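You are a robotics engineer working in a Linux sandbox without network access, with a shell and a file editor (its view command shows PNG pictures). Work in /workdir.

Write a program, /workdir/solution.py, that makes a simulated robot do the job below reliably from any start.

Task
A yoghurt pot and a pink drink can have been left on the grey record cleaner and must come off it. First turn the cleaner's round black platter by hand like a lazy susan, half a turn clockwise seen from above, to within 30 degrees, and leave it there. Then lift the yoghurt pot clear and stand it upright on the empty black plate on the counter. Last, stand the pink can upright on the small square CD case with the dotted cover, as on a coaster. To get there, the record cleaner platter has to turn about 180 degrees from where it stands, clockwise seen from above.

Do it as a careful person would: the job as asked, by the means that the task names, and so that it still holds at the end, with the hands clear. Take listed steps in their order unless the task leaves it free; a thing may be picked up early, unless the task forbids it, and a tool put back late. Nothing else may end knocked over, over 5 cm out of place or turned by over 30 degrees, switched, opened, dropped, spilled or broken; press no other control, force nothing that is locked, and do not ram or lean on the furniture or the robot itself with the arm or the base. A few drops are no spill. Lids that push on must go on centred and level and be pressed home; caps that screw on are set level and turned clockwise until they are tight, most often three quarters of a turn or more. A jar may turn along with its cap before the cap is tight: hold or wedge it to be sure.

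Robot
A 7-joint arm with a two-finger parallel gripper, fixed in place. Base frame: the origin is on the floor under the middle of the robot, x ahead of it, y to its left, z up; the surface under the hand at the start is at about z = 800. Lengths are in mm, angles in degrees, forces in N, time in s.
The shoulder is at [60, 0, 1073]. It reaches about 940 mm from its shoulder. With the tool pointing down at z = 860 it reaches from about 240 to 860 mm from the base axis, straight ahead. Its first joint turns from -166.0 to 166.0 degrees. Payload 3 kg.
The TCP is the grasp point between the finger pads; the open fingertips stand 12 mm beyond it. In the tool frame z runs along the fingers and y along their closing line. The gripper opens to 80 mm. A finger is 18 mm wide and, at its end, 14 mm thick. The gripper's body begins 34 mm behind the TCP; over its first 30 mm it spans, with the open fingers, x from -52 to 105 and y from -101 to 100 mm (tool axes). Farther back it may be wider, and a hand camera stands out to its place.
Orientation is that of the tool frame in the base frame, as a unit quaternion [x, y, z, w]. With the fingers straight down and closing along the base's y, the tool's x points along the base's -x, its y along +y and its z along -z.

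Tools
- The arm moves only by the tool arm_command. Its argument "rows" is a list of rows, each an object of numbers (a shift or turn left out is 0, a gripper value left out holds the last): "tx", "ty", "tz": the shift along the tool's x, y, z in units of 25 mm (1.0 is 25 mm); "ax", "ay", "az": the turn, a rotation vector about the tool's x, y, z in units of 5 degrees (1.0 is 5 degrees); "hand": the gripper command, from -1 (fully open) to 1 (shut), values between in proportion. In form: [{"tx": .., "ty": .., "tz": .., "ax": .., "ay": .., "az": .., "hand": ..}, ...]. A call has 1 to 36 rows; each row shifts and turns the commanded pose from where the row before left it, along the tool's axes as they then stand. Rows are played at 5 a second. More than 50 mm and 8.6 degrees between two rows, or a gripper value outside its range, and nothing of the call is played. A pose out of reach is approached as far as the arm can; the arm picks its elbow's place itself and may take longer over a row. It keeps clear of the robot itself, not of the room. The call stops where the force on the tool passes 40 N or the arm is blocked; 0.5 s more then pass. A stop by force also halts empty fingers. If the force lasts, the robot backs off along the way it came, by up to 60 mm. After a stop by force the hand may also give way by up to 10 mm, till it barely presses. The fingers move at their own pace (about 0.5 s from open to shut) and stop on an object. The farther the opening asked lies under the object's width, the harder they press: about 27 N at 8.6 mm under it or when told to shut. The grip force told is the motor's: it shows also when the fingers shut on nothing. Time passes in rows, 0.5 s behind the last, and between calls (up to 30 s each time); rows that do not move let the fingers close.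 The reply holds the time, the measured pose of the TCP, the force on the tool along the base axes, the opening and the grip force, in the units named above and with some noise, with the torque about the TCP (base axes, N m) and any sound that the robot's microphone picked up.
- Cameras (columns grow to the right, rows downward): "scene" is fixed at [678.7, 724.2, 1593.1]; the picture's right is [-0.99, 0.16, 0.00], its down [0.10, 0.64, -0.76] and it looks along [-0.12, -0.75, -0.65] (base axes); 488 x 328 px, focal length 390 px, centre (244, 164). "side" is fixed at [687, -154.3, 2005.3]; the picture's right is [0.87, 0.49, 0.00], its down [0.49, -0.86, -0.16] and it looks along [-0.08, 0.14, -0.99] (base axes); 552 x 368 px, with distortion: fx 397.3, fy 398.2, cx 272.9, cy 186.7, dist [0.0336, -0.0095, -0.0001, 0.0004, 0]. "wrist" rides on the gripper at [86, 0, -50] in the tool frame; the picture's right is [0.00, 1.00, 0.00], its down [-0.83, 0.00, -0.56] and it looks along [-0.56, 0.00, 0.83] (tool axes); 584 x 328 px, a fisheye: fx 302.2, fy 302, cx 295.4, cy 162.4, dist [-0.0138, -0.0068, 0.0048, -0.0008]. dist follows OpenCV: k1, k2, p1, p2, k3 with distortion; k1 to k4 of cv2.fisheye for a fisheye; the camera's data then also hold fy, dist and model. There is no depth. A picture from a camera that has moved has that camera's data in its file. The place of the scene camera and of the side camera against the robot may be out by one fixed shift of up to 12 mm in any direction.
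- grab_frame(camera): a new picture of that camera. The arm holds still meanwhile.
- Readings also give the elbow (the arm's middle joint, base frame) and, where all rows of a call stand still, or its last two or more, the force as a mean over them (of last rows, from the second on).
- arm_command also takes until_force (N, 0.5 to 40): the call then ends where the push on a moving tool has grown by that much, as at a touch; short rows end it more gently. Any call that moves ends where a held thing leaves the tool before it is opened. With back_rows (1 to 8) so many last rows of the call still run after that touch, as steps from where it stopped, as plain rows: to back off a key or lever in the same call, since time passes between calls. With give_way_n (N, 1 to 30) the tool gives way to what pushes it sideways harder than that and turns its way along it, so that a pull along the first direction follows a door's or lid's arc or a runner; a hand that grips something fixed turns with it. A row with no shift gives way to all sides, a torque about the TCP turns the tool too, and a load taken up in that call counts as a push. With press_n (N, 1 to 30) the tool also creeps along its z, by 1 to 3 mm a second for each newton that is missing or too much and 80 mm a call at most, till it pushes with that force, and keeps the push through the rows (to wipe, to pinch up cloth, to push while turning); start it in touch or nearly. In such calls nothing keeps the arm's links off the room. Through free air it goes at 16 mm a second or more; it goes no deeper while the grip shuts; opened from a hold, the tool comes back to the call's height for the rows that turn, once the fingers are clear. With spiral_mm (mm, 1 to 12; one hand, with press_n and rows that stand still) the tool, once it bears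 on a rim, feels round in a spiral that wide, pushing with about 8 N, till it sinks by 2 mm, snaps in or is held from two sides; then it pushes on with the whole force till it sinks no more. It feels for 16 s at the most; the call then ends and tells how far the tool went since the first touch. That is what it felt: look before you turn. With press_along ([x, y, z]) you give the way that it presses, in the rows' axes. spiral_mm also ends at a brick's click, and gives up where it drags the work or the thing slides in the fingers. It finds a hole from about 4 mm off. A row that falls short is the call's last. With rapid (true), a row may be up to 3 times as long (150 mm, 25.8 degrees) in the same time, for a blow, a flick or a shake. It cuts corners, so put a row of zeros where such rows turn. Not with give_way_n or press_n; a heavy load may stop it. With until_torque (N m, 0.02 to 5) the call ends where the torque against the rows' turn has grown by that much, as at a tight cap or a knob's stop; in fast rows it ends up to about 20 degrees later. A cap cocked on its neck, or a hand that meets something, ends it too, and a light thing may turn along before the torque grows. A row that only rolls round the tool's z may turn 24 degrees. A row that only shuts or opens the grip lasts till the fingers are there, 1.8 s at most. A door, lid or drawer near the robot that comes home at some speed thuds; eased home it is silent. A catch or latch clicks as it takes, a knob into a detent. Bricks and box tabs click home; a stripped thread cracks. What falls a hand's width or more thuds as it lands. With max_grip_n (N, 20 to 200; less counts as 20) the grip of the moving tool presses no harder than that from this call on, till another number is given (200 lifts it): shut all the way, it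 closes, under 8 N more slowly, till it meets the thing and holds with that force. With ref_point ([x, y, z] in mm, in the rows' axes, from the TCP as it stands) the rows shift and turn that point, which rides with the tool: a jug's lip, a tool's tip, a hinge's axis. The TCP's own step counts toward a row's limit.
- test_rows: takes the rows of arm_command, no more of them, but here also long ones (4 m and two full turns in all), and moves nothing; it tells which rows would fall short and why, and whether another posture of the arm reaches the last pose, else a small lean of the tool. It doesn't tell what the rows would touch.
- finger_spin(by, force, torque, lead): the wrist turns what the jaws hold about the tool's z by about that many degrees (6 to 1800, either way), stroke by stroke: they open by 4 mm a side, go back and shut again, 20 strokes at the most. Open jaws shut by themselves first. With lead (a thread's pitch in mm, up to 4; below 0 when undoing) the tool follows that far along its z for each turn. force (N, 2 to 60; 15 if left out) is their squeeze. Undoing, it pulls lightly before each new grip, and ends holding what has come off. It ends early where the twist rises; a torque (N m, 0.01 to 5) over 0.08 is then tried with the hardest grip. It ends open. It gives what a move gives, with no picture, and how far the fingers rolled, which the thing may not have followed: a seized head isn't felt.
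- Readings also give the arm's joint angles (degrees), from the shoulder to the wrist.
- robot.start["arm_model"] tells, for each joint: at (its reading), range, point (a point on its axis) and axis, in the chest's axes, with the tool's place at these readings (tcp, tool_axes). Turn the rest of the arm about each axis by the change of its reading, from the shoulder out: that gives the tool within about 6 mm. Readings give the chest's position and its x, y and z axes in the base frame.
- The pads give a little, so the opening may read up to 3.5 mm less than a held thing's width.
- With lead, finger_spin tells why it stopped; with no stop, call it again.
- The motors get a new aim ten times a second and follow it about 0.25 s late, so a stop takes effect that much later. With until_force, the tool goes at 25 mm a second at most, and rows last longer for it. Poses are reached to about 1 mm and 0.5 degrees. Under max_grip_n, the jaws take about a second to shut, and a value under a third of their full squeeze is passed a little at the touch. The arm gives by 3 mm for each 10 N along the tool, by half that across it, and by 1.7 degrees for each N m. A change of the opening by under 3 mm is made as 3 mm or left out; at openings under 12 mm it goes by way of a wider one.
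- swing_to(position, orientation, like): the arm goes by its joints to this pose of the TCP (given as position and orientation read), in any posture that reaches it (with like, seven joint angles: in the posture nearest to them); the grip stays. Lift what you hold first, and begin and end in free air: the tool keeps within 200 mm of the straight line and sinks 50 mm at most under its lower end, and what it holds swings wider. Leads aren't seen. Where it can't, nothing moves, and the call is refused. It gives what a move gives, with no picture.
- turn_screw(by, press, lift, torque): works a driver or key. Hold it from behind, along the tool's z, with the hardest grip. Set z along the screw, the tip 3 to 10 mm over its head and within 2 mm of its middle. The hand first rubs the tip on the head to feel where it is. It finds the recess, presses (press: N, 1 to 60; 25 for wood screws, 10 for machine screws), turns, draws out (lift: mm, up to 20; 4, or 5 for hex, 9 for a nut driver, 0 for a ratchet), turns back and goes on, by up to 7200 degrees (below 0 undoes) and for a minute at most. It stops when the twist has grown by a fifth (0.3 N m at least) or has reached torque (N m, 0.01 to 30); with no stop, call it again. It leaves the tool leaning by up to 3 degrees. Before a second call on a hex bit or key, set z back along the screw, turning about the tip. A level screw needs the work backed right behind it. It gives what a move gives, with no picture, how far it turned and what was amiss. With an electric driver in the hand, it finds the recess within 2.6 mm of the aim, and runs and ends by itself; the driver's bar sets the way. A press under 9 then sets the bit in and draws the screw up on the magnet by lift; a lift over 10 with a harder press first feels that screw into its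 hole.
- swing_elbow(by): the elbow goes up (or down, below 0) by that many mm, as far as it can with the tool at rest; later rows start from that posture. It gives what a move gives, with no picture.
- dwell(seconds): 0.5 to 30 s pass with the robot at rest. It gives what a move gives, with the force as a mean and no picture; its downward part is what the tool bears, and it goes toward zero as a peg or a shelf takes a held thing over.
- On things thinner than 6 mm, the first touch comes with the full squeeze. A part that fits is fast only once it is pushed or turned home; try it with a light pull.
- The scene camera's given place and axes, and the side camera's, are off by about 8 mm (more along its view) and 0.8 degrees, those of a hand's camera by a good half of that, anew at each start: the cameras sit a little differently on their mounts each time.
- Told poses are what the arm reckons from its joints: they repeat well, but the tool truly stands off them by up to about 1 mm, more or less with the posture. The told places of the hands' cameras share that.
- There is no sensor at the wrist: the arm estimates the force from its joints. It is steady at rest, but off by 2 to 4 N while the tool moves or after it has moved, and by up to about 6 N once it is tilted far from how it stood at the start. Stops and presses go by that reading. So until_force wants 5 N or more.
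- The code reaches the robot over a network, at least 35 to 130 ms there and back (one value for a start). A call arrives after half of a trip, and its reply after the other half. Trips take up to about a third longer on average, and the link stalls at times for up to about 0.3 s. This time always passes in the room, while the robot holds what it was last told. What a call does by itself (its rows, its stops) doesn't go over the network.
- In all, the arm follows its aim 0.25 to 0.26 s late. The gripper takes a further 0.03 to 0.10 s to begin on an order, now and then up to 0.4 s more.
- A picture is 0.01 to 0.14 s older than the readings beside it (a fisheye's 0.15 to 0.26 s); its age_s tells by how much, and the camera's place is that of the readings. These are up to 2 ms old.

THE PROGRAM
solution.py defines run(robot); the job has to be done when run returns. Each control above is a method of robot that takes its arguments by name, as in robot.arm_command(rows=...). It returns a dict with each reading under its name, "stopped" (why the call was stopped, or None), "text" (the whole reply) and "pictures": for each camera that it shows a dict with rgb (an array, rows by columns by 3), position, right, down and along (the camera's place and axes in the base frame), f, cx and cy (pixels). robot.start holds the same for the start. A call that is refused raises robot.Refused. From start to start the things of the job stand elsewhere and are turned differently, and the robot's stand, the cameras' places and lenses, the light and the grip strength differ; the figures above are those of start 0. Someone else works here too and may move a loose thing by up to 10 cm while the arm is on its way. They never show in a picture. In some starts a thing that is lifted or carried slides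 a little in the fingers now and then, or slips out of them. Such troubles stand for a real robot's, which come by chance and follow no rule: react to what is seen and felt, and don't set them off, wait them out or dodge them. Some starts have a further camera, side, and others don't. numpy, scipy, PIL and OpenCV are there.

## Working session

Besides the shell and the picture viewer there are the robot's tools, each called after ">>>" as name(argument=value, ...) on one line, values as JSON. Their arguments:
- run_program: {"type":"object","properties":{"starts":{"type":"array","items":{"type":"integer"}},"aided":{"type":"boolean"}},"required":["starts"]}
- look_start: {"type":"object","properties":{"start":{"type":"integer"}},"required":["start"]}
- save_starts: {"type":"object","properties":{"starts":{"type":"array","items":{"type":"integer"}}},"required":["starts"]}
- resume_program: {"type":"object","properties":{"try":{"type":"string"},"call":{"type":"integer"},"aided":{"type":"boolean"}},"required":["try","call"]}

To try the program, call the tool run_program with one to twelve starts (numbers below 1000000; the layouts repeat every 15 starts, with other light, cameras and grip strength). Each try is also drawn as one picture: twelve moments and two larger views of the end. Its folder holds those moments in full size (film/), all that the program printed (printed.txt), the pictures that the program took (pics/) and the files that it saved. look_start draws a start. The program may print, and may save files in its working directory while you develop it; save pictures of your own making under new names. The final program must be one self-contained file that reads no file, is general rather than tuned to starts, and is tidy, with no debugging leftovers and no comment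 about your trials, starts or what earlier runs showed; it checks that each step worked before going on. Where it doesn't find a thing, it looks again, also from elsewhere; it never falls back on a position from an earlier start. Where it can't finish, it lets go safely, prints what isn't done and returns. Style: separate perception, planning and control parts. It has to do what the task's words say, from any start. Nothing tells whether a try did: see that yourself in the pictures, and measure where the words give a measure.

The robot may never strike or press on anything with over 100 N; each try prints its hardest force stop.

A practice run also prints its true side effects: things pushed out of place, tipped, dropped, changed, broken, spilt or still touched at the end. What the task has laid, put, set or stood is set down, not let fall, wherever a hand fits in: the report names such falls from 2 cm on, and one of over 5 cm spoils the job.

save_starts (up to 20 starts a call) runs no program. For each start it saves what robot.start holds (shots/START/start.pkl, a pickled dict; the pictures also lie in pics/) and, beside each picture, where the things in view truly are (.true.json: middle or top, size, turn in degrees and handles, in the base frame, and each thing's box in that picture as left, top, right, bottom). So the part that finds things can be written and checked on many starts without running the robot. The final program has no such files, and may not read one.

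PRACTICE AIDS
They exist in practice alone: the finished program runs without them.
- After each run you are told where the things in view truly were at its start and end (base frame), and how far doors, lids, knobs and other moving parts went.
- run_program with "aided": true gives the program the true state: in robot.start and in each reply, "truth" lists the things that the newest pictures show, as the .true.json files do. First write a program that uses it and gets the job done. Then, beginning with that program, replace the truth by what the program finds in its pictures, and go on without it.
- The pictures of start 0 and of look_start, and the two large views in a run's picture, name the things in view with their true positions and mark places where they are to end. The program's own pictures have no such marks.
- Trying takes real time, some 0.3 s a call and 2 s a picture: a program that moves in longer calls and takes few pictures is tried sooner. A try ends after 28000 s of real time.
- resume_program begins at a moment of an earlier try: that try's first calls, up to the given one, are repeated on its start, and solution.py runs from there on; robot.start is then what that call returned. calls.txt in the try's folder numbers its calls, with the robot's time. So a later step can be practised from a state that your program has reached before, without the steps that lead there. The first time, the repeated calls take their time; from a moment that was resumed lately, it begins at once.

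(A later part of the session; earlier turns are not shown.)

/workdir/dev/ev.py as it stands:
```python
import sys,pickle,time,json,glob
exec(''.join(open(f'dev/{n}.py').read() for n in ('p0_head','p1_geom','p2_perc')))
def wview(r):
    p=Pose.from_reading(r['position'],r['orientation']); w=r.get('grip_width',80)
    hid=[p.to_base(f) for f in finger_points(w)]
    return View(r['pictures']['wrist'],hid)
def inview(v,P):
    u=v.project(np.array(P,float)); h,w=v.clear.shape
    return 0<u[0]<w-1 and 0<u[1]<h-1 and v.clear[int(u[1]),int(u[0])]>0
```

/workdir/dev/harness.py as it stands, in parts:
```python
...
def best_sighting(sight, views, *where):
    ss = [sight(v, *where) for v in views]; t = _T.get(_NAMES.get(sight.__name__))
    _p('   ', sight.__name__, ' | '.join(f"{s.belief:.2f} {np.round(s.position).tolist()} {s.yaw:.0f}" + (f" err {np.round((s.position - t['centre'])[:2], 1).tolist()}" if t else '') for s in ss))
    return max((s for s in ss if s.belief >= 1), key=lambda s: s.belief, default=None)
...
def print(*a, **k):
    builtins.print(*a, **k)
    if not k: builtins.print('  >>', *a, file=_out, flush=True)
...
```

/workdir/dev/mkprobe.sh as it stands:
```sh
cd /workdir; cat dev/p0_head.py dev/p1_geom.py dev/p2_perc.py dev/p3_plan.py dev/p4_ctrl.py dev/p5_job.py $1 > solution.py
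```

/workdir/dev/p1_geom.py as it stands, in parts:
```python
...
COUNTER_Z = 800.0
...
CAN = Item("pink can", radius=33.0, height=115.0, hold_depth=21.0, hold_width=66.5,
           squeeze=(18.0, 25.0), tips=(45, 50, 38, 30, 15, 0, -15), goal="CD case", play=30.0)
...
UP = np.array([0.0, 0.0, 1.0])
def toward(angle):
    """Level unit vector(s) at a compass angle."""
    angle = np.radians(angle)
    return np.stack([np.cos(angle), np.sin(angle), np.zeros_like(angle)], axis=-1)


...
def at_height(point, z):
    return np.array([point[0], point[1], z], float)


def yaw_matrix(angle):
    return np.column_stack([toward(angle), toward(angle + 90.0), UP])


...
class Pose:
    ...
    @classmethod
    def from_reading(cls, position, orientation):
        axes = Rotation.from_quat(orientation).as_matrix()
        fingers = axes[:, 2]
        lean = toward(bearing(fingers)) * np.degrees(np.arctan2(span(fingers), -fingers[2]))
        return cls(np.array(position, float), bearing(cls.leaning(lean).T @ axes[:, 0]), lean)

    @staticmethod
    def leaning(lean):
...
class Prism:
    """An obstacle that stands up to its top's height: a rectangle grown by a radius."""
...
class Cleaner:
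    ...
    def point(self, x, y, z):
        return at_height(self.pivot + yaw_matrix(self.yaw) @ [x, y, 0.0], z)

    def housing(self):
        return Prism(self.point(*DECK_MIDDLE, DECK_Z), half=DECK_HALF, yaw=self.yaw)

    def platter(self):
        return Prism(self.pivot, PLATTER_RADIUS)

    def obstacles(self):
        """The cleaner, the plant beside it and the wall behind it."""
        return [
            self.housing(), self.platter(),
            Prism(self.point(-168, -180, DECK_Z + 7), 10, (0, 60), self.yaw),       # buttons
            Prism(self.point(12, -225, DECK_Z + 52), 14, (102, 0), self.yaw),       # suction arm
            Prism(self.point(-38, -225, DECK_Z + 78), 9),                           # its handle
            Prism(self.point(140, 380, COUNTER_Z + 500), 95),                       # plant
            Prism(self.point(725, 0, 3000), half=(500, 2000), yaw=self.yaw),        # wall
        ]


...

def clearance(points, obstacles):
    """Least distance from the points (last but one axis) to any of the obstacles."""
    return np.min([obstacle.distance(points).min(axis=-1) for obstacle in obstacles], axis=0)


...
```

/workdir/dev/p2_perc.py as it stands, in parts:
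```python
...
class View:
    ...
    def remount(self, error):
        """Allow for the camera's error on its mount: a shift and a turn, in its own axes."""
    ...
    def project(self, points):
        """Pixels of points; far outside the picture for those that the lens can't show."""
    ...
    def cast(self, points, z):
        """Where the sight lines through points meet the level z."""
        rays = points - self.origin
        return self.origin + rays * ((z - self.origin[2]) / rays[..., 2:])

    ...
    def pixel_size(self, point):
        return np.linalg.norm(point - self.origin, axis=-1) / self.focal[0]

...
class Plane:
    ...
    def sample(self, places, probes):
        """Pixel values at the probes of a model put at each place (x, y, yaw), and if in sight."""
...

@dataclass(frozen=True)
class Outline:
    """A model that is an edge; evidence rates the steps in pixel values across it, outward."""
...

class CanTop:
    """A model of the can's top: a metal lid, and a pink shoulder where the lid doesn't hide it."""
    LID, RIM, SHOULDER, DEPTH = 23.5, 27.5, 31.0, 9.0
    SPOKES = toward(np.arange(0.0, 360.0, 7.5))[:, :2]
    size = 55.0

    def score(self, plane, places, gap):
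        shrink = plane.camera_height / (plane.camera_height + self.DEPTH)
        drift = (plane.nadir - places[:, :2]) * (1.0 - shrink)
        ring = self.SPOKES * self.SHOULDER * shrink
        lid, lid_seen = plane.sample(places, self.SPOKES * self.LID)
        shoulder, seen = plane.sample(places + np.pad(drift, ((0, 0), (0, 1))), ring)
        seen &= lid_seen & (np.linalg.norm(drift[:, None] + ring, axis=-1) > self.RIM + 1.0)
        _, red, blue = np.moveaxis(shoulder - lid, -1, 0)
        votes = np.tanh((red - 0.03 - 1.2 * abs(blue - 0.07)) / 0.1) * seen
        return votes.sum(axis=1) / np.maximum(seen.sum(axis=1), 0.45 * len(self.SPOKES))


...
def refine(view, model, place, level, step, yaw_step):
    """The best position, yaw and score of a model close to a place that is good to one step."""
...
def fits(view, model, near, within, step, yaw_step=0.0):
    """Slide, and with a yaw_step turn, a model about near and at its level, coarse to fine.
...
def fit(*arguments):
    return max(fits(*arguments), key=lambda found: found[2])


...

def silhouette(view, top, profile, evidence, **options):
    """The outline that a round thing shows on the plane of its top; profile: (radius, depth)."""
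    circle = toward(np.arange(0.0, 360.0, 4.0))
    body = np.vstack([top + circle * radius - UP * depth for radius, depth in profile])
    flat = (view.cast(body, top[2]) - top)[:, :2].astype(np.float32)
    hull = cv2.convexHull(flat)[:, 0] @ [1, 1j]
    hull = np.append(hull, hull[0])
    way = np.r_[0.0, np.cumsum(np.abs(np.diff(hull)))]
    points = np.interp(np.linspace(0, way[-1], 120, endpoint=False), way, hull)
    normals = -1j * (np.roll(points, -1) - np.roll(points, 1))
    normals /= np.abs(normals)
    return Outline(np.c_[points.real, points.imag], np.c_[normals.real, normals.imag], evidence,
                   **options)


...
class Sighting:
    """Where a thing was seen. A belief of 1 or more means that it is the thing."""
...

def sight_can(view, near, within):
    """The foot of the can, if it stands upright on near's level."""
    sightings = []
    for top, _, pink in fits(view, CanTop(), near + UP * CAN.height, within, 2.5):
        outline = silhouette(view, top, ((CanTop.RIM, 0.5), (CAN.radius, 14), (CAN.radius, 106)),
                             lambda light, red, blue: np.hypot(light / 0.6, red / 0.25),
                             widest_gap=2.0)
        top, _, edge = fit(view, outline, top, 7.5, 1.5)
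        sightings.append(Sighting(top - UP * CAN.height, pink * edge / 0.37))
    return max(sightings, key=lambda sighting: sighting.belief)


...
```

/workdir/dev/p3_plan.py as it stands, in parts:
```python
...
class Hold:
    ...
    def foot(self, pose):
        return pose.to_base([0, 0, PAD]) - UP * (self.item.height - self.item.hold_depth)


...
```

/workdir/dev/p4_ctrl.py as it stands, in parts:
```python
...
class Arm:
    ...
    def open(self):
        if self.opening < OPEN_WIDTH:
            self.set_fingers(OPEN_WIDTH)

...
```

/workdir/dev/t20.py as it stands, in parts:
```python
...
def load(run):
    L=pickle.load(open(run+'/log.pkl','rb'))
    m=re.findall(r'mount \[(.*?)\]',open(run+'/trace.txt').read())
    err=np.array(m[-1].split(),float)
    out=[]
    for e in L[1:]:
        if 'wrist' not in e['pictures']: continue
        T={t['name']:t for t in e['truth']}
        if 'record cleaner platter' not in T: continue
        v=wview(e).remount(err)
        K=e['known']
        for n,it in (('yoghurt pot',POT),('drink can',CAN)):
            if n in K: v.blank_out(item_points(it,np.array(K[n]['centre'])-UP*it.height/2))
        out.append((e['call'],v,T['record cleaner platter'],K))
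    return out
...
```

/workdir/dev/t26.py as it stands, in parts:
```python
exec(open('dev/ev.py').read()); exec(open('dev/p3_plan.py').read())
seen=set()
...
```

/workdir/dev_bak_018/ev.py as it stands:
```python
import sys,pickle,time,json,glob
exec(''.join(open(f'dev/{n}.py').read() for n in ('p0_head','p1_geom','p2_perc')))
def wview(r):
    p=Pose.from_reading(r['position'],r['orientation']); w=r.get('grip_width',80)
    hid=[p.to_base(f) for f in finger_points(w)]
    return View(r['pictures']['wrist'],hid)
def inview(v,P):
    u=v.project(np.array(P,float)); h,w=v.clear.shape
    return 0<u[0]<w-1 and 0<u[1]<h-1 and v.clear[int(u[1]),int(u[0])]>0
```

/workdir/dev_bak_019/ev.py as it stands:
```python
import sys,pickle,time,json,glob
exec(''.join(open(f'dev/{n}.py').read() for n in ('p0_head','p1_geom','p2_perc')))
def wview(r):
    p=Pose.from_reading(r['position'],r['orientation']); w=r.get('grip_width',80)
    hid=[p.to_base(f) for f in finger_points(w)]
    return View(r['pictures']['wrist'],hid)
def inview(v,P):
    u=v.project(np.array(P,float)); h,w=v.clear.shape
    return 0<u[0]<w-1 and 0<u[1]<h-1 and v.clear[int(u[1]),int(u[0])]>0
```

View /workdir/v/a.png

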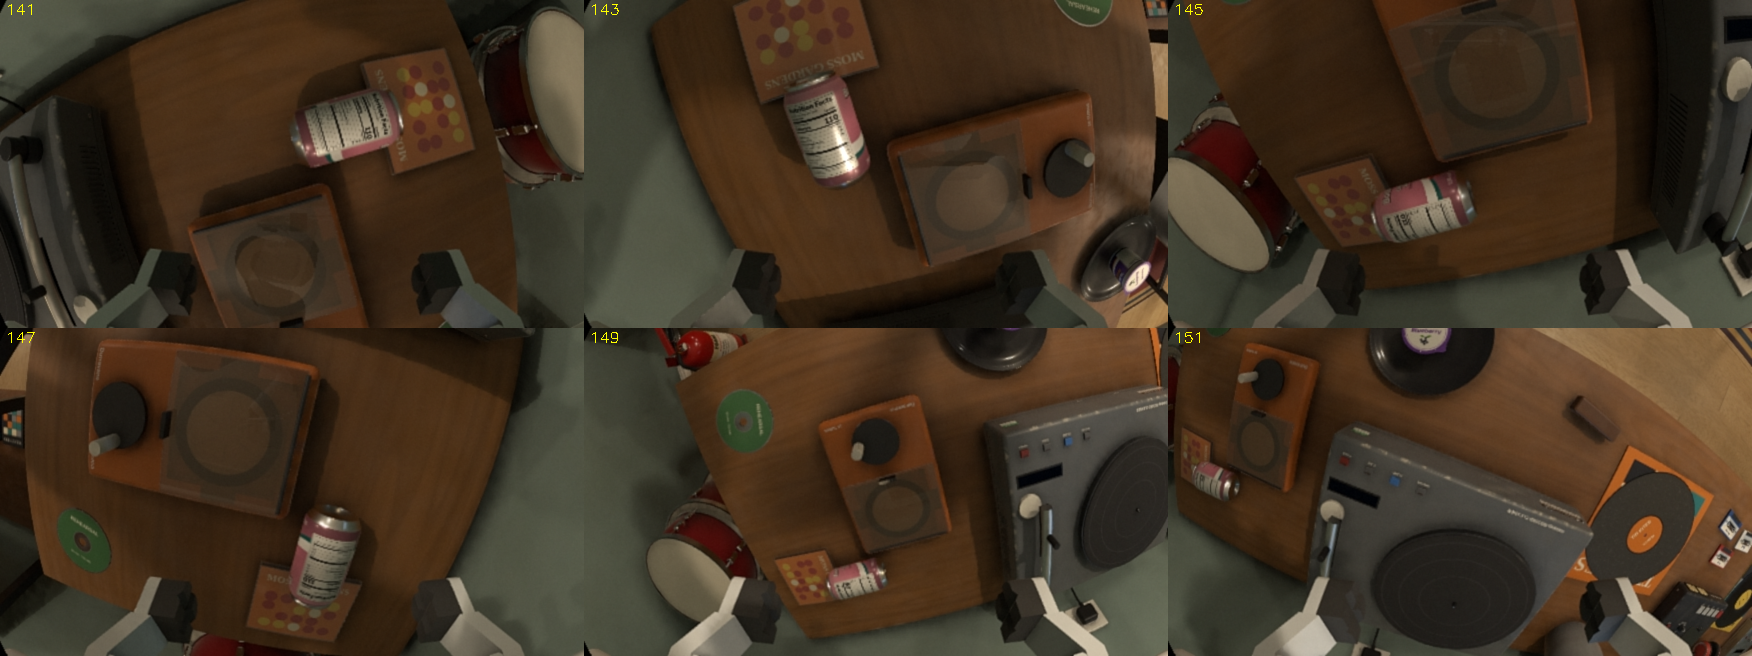

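```bash
cd /workdir; cat > dev/t27.py <<'E'
exec(open('dev/t20.py').read().split("if __name__")[0])
L=pickle.load(open('runs/021_start401/log.pkl','rb'))
for t in L[-3]['known'].values():
    if 'can' in t['name'] or 'polisher' in t['name']: print(t)
# unwrap the can's label from upright views
prof=[(27.3,0),(27,3),(29,6.5),(31.5,10),(33,14),(33,104),(31,108),(27,112),(24,115)]
zs=np.arange(-5,121,.5); rs=np.interp(zs,[p[1] for p in prof],[p[0] for p in prof])
acc=0;W=0
for run in sorted(glob.glob('runs/018_*'))[:12]:
  for call,v,p,K in load(run):
    c=K.get('drink can')
    if not c or c['tilt']>1 or abs(c['centre'][2]-989)>1: continue
    a=np.arange(0,360,.75); d=toward(a+c['yaw']); top=np.array(c['centre'])+UP*57.5
    P=np.array([top+d*r-UP*z for r,z in zip(rs,zs)])
    ray=v.origin-P; q=(ray*d).sum(-1)/np.linalg.norm(ray,axis=-1)/v.pixel_size(P)
    px=v.project(P).astype(np.float32); im=cv2.remap(v.rgb,px,None,cv2.INTER_LINEAR)
    ok=(px[...,0]>0)&(px[...,0]<583)&(px[...,1]>0)&(px[...,1]<327)
    w=np.maximum(q,0)**6*ok
    acc=acc+im*w[...,None]; W=W+w
im=acc/(W[...,None]+1e-12)
cv2.imwrite('v/a.png',cv2.resize(np.clip((im/255)**.7*255,0,255).astype(np.uint8)[...,::-1],None,fx=2,fy=2))
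E
python3 dev/t27.py
```

```text
{'name': 'drink can', 'centre': [801.0, 333.0, 837.0], 'size': [66.0, 66.0, 115.0], 'yaw': 33.0, 'tilt': 84, 'foot_top_z': [787.0, 887.0]}
{'name': 'disc polisher lid', 'centre': [621.0, 324.0, 842.0], 'handles': [[577.0, 280.0, 854.0]], 'moves': 'turns', 'axis': [-0.71, 0.71, 0.0], 'pivot': [670.0, 373.0, 844.0], 'now': -0.0, 'shut_open': [0.0, 105.0]}
{'name': 'disc polisher crank', 'centre': [536.0, 231.0, 850.0], 'handles': [[552.0, 215.0, 874.0]], 'moves': 'turns', 'axis': [0.0, 0.0, -1.0], 'pivot': [532.0, 235.0, 845.0], 'now': 0.0, 'shut_open': [0.0, 360.0]}
{'name': 'disc polisher', 'centre': [587.0, 290.0, 820.0], 'size': [170.0, 260.0, 40.0], 'yaw': -45.0, 'tilt': 0, 'foot_top_z': [800.0, 840.0]}
```

View /workdir/v/a.png

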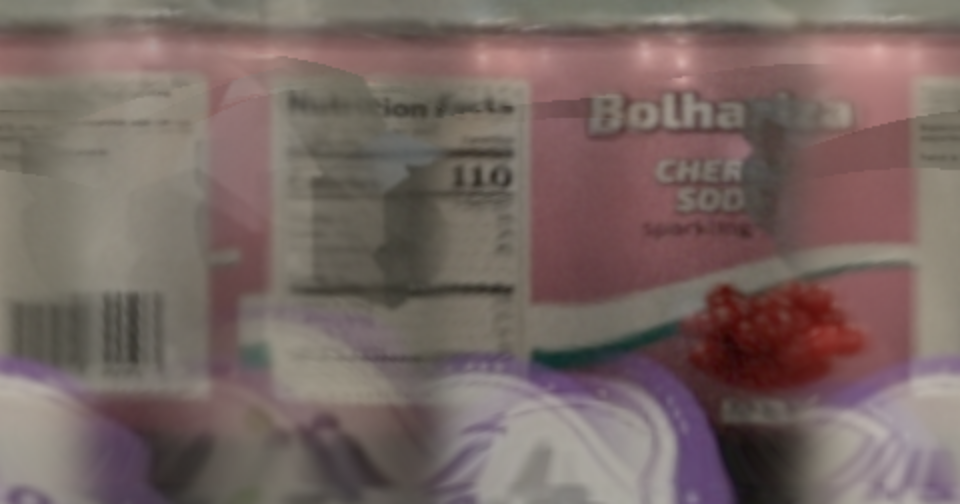

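```bash
cd /workdir; rm -rf dev_bak_021; cp -r dev dev_bak_021; python3 - <<'E'
p='dev/p1_geom.py'; s=open(p).read()
s=s.replace('''    def from_reading(cls, position, orientation):
        axes = Rotation.from_quat(orientation).as_matrix()
        fingers = axes[:, 2]
''','''    def from_reading(cls, position, orientation):
        return cls.from_axes(position, Rotation.from_quat(orientation).as_matrix())

    @classmethod
    def from_axes(cls, position, axes):
        fingers = axes[:, 2]
''')
s=s.replace('''    def obstacles(self):
        """The cleaner, the plant beside it and the wall behind it."""
        return [
            self.housing(), self.platter(),
''','''    def polisher(self):
        """The disc polisher that stands beside the cleaner."""
        return Prism(self.point(-148, -450, COUNTER_Z + 45), half=(130, 85), yaw=self.yaw)

    def obstacles(self):
        """The cleaner, what stands beside it and the wall behind it."""
        return [
            self.housing(), self.platter(), self.polisher(),
            Prism(self.point(-226, -450, COUNTER_Z + 90), 38),                      # its crank
''')
s=s.replace('''def clearance(points''','''def lying(item, under, yaw):
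    """An item that lies with its middle over this point, as an obstacle."""
    return Prism(under + UP * 2 * item.radius, half=(item.height / 2, item.radius), yaw=yaw)


def clearance(points''')
open(p,'w').write(s)

p='dev/p2_perc.py'; s=open(p).read()
s=s.replace('''class CanTop:
    """A model of the can's top: a metal lid, and a pink shoulder where the lid doesn't hide it."""
''','''def pinkness(step):
    """Votes on whether a step in pixel values leads from bare metal to the can's pink."""
    _, red, blue = np.moveaxis(step, -1, 0)
    return np.tanh((red - 0.03 - 1.2 * abs(blue - 0.07)) / 0.1)


class CanTop:
    """A model of the can's top: a metal lid, and a pink shoulder where the lid doesn't hide it."""
''')
s=s.replace('''        _, red, blue = np.moveaxis(shoulder - lid, -1, 0)
        votes = np.tanh((red - 0.03 - 1.2 * abs(blue - 0.07)) / 0.1) * seen
        return votes.sum(axis=1) / np.maximum(seen.sum(axis=1), 0.45 * len(self.SPOKES))
''','''        votes = pinkness(shoulder - lid) * seen
        return votes.sum(axis=1) / np.maximum(seen.sum(axis=1), 0.45 * len(self.SPOKES))


class CanSide:
    """A model of the lying can, its top toward x: a pink shoulder, a pink band and a metal foot."""
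    ACROSS = np.arange(-16.0, 17.0, 4.0)
    size = 65.0

    def score(self, plane, places, gap):
        (foot, foot_seen), *bands = [
            plane.sample(places, np.c_[np.full(len(self.ACROSS), along), self.ACROSS])
            for along in (-50.0, -41.0, 46.0, 51.0)]
        votes = [(pinkness(band - foot) * (seen & foot_seen)).mean(axis=1) for band, seen in bands]
        return np.average(votes, axis=0, weights=(2, 1, 1))
''')
old=s[s.index('def silhouette('):s.index('    flat = (view.cast(body')]
s=s.replace(old,'''def silhouette(view, top, profile, evidence, axes=np.eye(3), **options):
    """The outline that a round thing shows on the level plane through top.

    The profile lists radii, each with its depth under top along the thing's own z.
    """
    circle = toward(np.arange(0.0, 360.0, 4.0))
    body = top + np.vstack([circle * radius - UP * depth for radius, depth in profile]) @ axes.T
''')
s=s.replace('''def sight_can(view, near, within):
    """The foot of the can, if it stands upright on near's level."""
    sightings = []
    for top, _, pink in fits(view, CanTop(), near + UP * CAN.height, within, 2.5):
        outline = silhouette(view, top, ((CanTop.RIM, 0.5), (CAN.radius, 14), (CAN.radius, 106)),
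                             lambda light, red, blue: np.hypot(light / 0.6, red / 0.25),
                             widest_gap=2.0)
        top, _, edge = fit(view, outline, top, 7.5, 1.5)
        sightings.append(Sighting(top - UP * CAN.height, pink * edge / 0.37))
    return max(sightings, key=lambda sighting: sighting.belief)
''','''CAN_PROFILE = np.array([(CanTop.RIM, 0.5), (CAN.radius, 14), (CAN.radius, 106), (24.0, 115)])


def sight_can(view, near, within):
    """The foot of the can, if it stands upright on near's level."""
    sightings = []
    for top, _, pink in fits(view, CanTop(), near + UP * CAN.height, within, 2.5):
        outline = silhouette(view, top, CAN_PROFILE[:3],
                             lambda light, red, blue: np.hypot(light / 0.6, red / 0.25),
                             widest_gap=2.0)
        top, _, edge = fit(view, outline, top, 7.5, 1.5)
        sightings.append(Sighting(top - UP * CAN.height, pink * edge / 0.37))
    return max(sightings, key=lambda sighting: sighting.belief)


def sight_lying_can(view, near, within):
    """The point under the can's middle, if it lies on near's level; the yaw is toward its top."""
    sightings = []
    for ridge, yaw, pink in fits(view, CanSide(), near + UP * 63.0, within, 4.0, 10.0):
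        middle = at_height(ridge, near[2] + CAN.radius)
        for step in (8.0, 3.0):
            outline = silhouette(view, middle, CAN_PROFILE - [0, CAN.height / 2],
                                 lambda light, red, blue: np.linalg.norm(
                                     [light / 0.8, red / 0.25, blue / 0.25], axis=0),
                                 laid(yaw), widest_gap=4.0)
            middle, turn, edge = refine(view, outline, at_height(middle, 0), middle[2], step, step)
            yaw += turn
        sightings.append(Sighting(at_height(middle, near[2]), pink * edge / 0.37, yaw))
    return max(sightings, key=lambda sighting: sighting.belief)
''')
open(p,'w').write(s)
p='dev/p1_geom.py'; s=open(p).read()
s=s.replace('''@dataclass(frozen=True)
class Pose:''','''def laid(yaw, swing=0.0):
    """The turn that lays a thing down, its top toward yaw and its x up but for a swing."""
    rolled = Rotation.from_euler("x", swing, degrees=True).as_matrix()
    return yaw_matrix(yaw) @ rolled @ np.column_stack([UP, [0, -1, 0], [1, 0, 0]])


@dataclass(frozen=True)
class Pose:''')
open(p,'w').write(s)
E
cat > dev/t28.py <<'E'
import re
exec(open('dev/ev.py').read())
# lying-can detector on logged views; draws the fit
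tiles=[]
for run in sorted(glob.glob(sys.argv[1])):
    L=pickle.load(open(run+'/log.pkl','rb'))
    err=np.array(re.findall(r'mount \[(.*?)\]',open(run+'/trace.txt').read())[-1].split(),float)
    for e in L[1:]:
        c=[t for t in e['truth'] if t['name']=='drink can']
        if 'wrist' not in e['pictures'] or not c or c[0]['tilt']<60 or c[0]['centre'][2]<800 or 55<e['grip_width']<70: continue
        v=wview(e).remount(err); m=np.array(c[0]['centre']); lev=800 if m[2]<850 else m[2]-33
        if not inview(v,m): continue
        t0=time.time(); s=sight_lying_can(v,at_height(m+[40,-30,0],lev),float(sys.argv[2])); 
        print(run[-3:],e['call'],f'{s.belief:.2f}',np.round(s.position-m)[:2],round(s.yaw),'true',c[0]['yaw'],c[0]['tilt'],f'{time.time()-t0:.1f}s px{v.pixel_size(m):.2f}')
        im=np.array(v.rgb,np.uint8)[...,::-1].copy(); mid=s.position+UP*33
        body=mid+np.vstack([toward(np.arange(0.,360,4))*r-UP*(d-57.5) for r,d in CAN_PROFILE])@laid(s.yaw).T
        u=v.project(m); im=cv2.resize(im,None,fx=2,fy=2)
        cv2.polylines(im,[cv2.convexHull(np.round(v.project(body)*2+.5).astype(np.int32))],True,(0,255,0),1)
        cv2.circle(im,tuple(np.round(v.project(mid+toward(s.yaw)*50+UP*30)*2).astype(int).tolist()),5,(255,0,0),-1)
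        im=cv2.getRectSubPix(im,(300,300),tuple((u*2).tolist())); cv2.putText(im,f"{run[-3:]}:{e['call']} {s.belief:.1f}",(5,14),0,.5,(0,255,255),1); tiles.append(im)
tiles=tiles[:24]
while len(tiles)%6: tiles.append(tiles[0]*0)
cv2.imwrite('v/a.png',np.vstack([np.hstack(tiles[i:i+6]) for i in range(0,len(tiles),6)]))
E
python3 dev/t28.py runs/021_start401 200
```

```text
401 141 2.07 [ 2. -2.] 136 true 33.0 84 0.9s px1.10
401 143 2.12 [ 1. -0.] 136 true 33.0 84 0.9s px1.04
401 145 1.58 [2. 2.] 312 true 33.0 84 1.1s px1.19
401 147 0.71 [-152. -237.] 46 true 33.0 84 0.7s px1.19
401 149 1.60 [1. 2.] 306 true 33.0 84 0.6s px2.05
401 151 0.89 [2. 4.] 306 true 33.0 84 0.6s px2.48
401 153 1.83 [5. 8.] 320 true 33.0 84 0.6s px2.37
```

View /workdir/v/a.png

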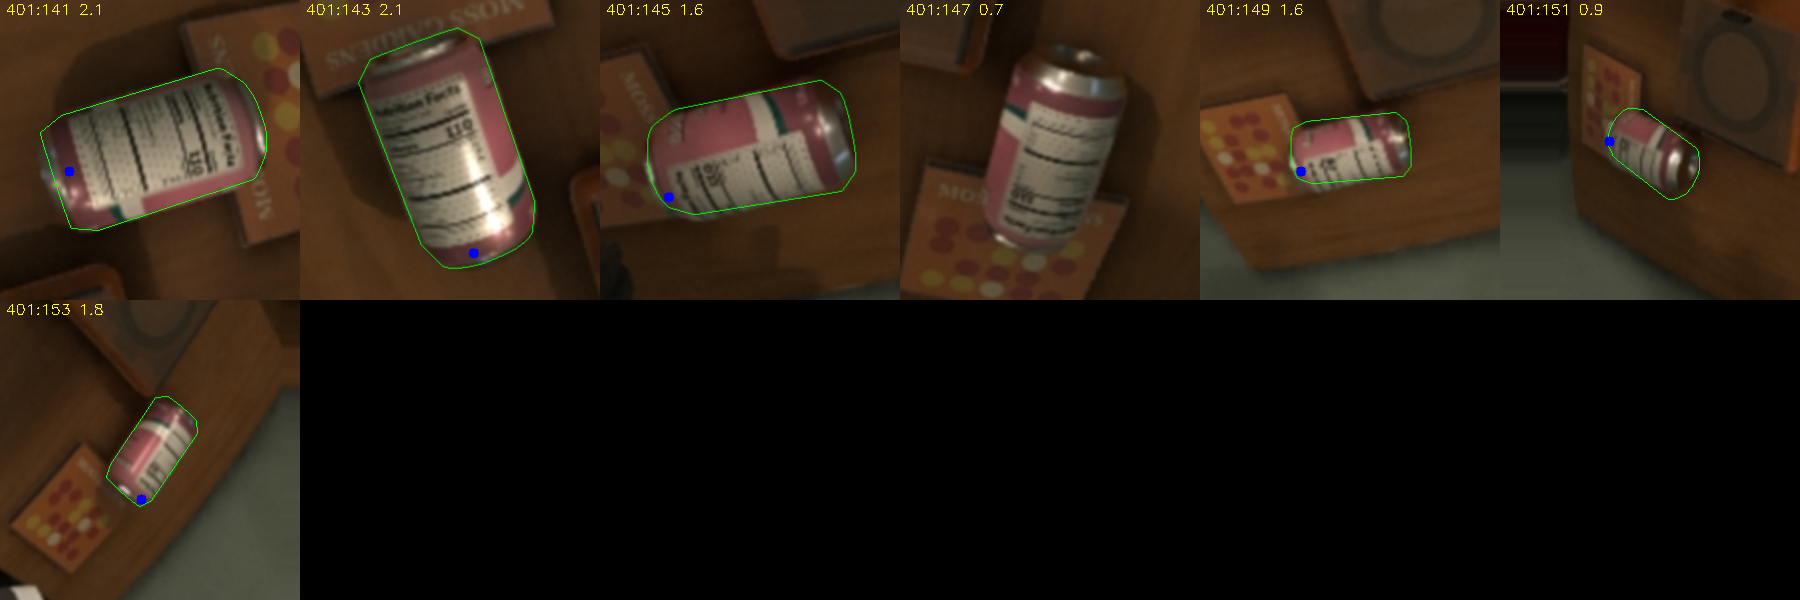

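```bash
cd /workdir && ls && wc -l dev/p*.py && cat dev/p0_head.py dev/p1_geom.py
```

```text
build.sh
dev
dev_bak_018
dev_bak_019
dev_bak_021
mont.py
pics
runs
shots
solution.py
start0
tmp_hold.png
tmp_scene.png
trace.txt
v
   14 dev/p0_head.py
  276 dev/p1_geom.py
  557 dev/p2_perc.py
  173 dev/p3_plan.py
  183 dev/p4_ctrl.py
  346 dev/p5_job.py
   21 dev/perturb.py
   14 dev/probe.py
 1584 total
"""Turn the record cleaner's platter half a turn, then clear the pot and the can off it.

Parts: what is known of the things, geometry, perception, planning, control, the job.
Lengths are in mm, angles in degrees, forces in N; places are in the robot's base frame.
"""
import itertools
from contextlib import contextmanager, suppress
from dataclasses import dataclass, replace

import cv2
import numpy as np
from scipy.optimize import least_squares
from scipy.spatial.transform import Rotation

# ----------------------------------------------------------------------------------------------
# What is known of the things
# ----------------------------------------------------------------------------------------------

COUNTER_Z = 800.0
DECK_Z = COUNTER_Z + 110.0              # top of the cleaner's housing
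PLATTER_Z = COUNTER_Z + 132.0
PLATTER_RADIUS = 140.0
# The housing, from the platter's middle: x toward the wall, y to the left as seen from the front.
DECK_MIDDLE, DECK_HALF = (-18.0, -50.0), (185.0, 220.0)
PLATE_RADIUS, PLATE_RIM_Z, PLATE_WELL_Z = 99.0, COUNTER_Z + 20.0, COUNTER_Z + 6.0
CASE_HALF, CASE_Z = (71.0, 62.5), COUNTER_Z + 10.0


@dataclass(frozen=True)
class Item:
    """An upright round thing that is to be moved."""
    name: str
    radius: float
    height: float
    hold_depth: float       # how far under its top the pads take it
    hold_width: float       # its width there
    squeeze: tuple          # the least force that holds it well and the most that it may be given
    tips: tuple             # leans of the hand that it can be held with, the best first
    goal: str
    play: float             # how far off its goal's middle it still stands wholly on it


POT = Item("yoghurt pot", radius=34.5, height=67.0, hold_depth=17.0, hold_width=62.0,
           squeeze=(10.0, 20.0), tips=(0, -8, -15, -22, 15, 30), goal="black plate", play=35.0)
CAN = Item("pink can", radius=33.0, height=115.0, hold_depth=21.0, hold_width=66.5,
           squeeze=(18.0, 25.0), tips=(45, 50, 38, 30, 15, 0, -15), goal="CD case", play=30.0)


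# ----------------------------------------------------------------------------------------------
# Geometry
# ----------------------------------------------------------------------------------------------

UP = np.array([0.0, 0.0, 1.0])


def toward(angle):
    """Level unit vector(s) at a compass angle."""
    angle = np.radians(angle)
    return np.stack([np.cos(angle), np.sin(angle), np.zeros_like(angle)], axis=-1)


def bearing(vector):
    return float(np.degrees(np.arctan2(vector[1], vector[0])))


def span(vector):
    """Length of a vector as seen from above."""
    return float(np.hypot(vector[0], vector[1]))


def wrap(angle, middle=0.0):
    """The same angle, within half a turn of middle."""
    return (angle - middle + 180.0) % 360.0 - 180.0 + middle


def at_height(point, z):
    return np.array([point[0], point[1], z], float)


def yaw_matrix(angle):
    return np.column_stack([toward(angle), toward(angle + 90.0), UP])


def laid(yaw, swing=0.0):
    """The turn that lays a thing down, its top toward yaw and its x up but for a swing."""
    rolled = Rotation.from_euler("x", swing, degrees=True).as_matrix()
    return yaw_matrix(yaw) @ rolled @ np.column_stack([UP, [0, -1, 0], [1, 0, 0]])


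@dataclass(frozen=True)
class Pose:
    """A pose of the TCP: the hand hangs with its camera toward heading and is then leant."""
    position: np.ndarray
    heading: float
    lean: np.ndarray        # level vector along which the fingers swing out; its length in degrees

    @classmethod
    def from_reading(cls, position, orientation):
        return cls.from_axes(position, Rotation.from_quat(orientation).as_matrix())

    @classmethod
    def from_axes(cls, position, axes):
        fingers = axes[:, 2]
        lean = toward(bearing(fingers)) * np.degrees(np.arctan2(span(fingers), -fingers[2]))
        return cls(np.array(position, float), bearing(cls.leaning(lean).T @ axes[:, 0]), lean)

    @staticmethod
    def leaning(lean):
        return Rotation.from_rotvec([lean[1], -lean[0], 0.0], degrees=True).as_matrix()

    @property
    def axes(self):
        hanging = np.column_stack([toward(self.heading), toward(self.heading - 90.0), -UP])
        return self.leaning(self.lean) @ hanging

    def shifted(self, by):
        return replace(self, position=self.position + by)

    def with_height(self, z):
        return replace(self, position=at_height(self.position, z))

    def to_base(self, points):
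        return self.position + np.asarray(points) @ self.axes.T


@dataclass(frozen=True)
class Prism:
    """An obstacle that stands up to its top's height: a rectangle grown by a radius."""
    top: np.ndarray
    radius: float = 0.0
    half: tuple = (0.0, 0.0)
    yaw: float = 0.0

    def distance(self, points):
        local = (points - self.top) @ yaw_matrix(self.yaw)
        over = np.abs(local[..., :2]) - self.half
        aside = np.hypot(*np.moveaxis(np.maximum(over, 0), -1, 0)) - self.radius
        aside += np.minimum(over.max(axis=-1), 0)
        above = local[..., 2]
        outside = np.hypot(np.maximum(aside, 0), np.maximum(above, 0))
        return outside + np.minimum(np.maximum(aside, above), 0)

    def covers(self, point):
        return self.distance(at_height(point, self.top[2] - 1.0)) < 0


def box_points(x, y, z, spacing=15.0):
    """Points all over the faces of a box, given its ranges."""
    ticks = [np.linspace(a, b, int(np.ceil(abs(b - a) / spacing)) + 1) for a, b in (x, y, z)]
    grid = np.stack(np.meshgrid(*ticks), axis=-1).reshape(-1, 3)
    return grid[((grid == grid.min(axis=0)) | (grid == grid.max(axis=0))).any(axis=1)]


FINGERTIP = 12.0            # how far the fingertips stand beyond the TCP
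PAD = 3.0                   # and the middle of the pads
OPEN_WIDTH = 80.0
CAMERA_AT, CAMERA_ALONG = np.array([86.0, 0.0, -50.0]), np.array([-0.56, 0.0, 0.83])
HAND_BODY = np.vstack([
    box_points((-23, 23), (-103, 103), (-70, -34)),
    box_points((-32, 32), (-103, 103), (-105, -70), spacing=22),
    box_points((-52, -24), (-22, 22), (-100, -42)),                 # box on the back of the hand
    box_points((70, 112), (-16, 16), (-85, -40)),                   # camera
    box_points((30, 75), (-8, 8), (-105, -70), spacing=22),         # its bracket
    box_points((-46, 46), (-46, 46), (-175, -105), spacing=24),     # wrist
])


def finger_points(width):
    """Points on the two fingers at this opening, in the tool frame: one array for each."""
    finger = np.vstack([box_points((-9, 9), (0, 14), (-8, FINGERTIP)),
                        box_points((-11, 11), (3, 27), (-34, -20))]) + [0, width / 2, 0]
    return finger, finger * [1, -1, 1]


@dataclass(frozen=True)
class Cleaner:
    """Where the record cleaner stands."""
    pivot: np.ndarray       # middle of the platter's top
    yaw: float              # from its front toward the wall

    def point(self, x, y, z):
        return at_height(self.pivot + yaw_matrix(self.yaw) @ [x, y, 0.0], z)

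    def housing(self):
        return Prism(self.point(*DECK_MIDDLE, DECK_Z), half=DECK_HALF, yaw=self.yaw)

    def platter(self):
        return Prism(self.pivot, PLATTER_RADIUS)

    def polisher(self):
        """The disc polisher that stands beside the cleaner."""
        return Prism(self.point(-148, -450, COUNTER_Z + 45), half=(130, 85), yaw=self.yaw)

    def obstacles(self):
        """The cleaner, what stands beside it and the wall behind it."""
        return [
            self.housing(), self.platter(), self.polisher(),
            Prism(self.point(-226, -450, COUNTER_Z + 90), 38),                      # its crank
            Prism(self.point(-168, -180, DECK_Z + 7), 10, (0, 60), self.yaw),       # buttons
            Prism(self.point(12, -225, DECK_Z + 52), 14, (102, 0), self.yaw),       # suction arm
            Prism(self.point(-38, -225, DECK_Z + 78), 9),                           # its handle
            Prism(self.point(140, 380, COUNTER_Z + 500), 95),                       # plant
            Prism(self.point(725, 0, 3000), half=(500, 2000), yaw=self.yaw),        # wall
        ]


def item_points(item, foot):
    """Points on the top and bottom rims of an upright item."""
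    rim = foot + toward(np.arange(0.0, 360.0, 15.0)) * item.radius
    return np.vstack([rim, rim + UP * item.height])


def standing(item, foot):
    """An item that stands at foot, as an obstacle."""
    return Prism(foot + UP * item.height, item.radius)


def lying(item, under, yaw):
    """An item that lies with its middle over this point, as an obstacle."""
    return Prism(under + UP * 2 * item.radius, half=(item.height / 2, item.radius), yaw=yaw)


def clearance(points, obstacles):
    """Least distance from the points (last but one axis) to any of the obstacles."""
    return np.min([obstacle.distance(points).min(axis=-1) for obstacle in obstacles], axis=0)


class Reach:
    """The arm as seen from its shoulder: what it reaches, and natural paths between poses."""
    STRETCH, FOLD = 719.0, 213.0        # shoulder to wrist, with the elbow straight and fully bent
    WRIST_BACK, WRIST_ASIDE = 207.0, 88.0
    ROLL_MIDDLE, ROLL_PLAY = -45.0, 150.0

    def __init__(self, shoulder):
        self.shoulder = np.array(shoulder, float)

    def bearing(self, point):
        return bearing(point - self.shoulder)

    def distance(self, point):
        return span(point - self.shoulder)

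    def pose(self, direction, distance, z, roll=0.0, lean_out=0.0, lean_left=0.0):
        """A pose by polar coordinates; at roll 0 the camera is on the robot's side of the hand."""
        position = at_height(self.shoulder + toward(direction) * distance, z)
        lean = toward(direction) * lean_out + toward(direction + 90.0) * lean_left
        return Pose(position, direction + 180.0 - roll, lean)

    def polar(self, pose):
        direction = self.bearing(pose.position)
        roll = wrap(direction + 180.0 - pose.heading, self.ROLL_MIDDLE)
        return np.array([direction, self.distance(pose.position), pose.position[2], roll,
                         pose.lean @ toward(direction), pose.lean @ toward(direction + 90.0)])

    def between(self, start, end, shares):
        """Poses at these shares of the way from start to end, all kept within reach."""
        first, last = self.polar(start), self.polar(end)
        return [self.drawn_in(self.pose(*(first + (last - first) * share))) for share in shares]

    def stretch(self, pose):
        """The distance from the shoulder to the wrist at this pose."""
        fingers = pose.axes[:, 2]
        out = pose.position - self.WRIST_BACK * fingers - self.shoulder
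        along = out @ fingers
        return np.hypot(along, np.linalg.norm(out - along * fingers) - self.WRIST_ASIDE)

    def spare(self, pose):
        """How far the arm is from its limits at this pose; below 0 where it can't get there."""
        if abs(self.polar(pose)[3] - self.ROLL_MIDDLE) > self.ROLL_PLAY:
            return -np.inf
        stretch = self.stretch(pose)
        return min(self.STRETCH - stretch, stretch - self.FOLD)

    def drawn_in(self, pose, spare=5.0):
        """The pose, moved toward the shoulder or away from it as far as the arm needs."""
        outward = toward(self.bearing(pose.position))
        for _ in range(6):
            here = self.stretch(pose)
            wanted = np.clip(here, self.FOLD + spare, self.STRETCH - spare)
            if abs(wanted - here) < 0.2:
                break
            pose = pose.shifted(outward * (wanted - here))
        return pose

    def tipped(self, point, roll, tip):
        """A hand at point with a level closing line; a tip above 0 lifts its camera's side."""
        heading = self.bearing(point) + 180.0 - roll
        return Pose(np.array(point, float), heading, toward(heading) * tip)
```

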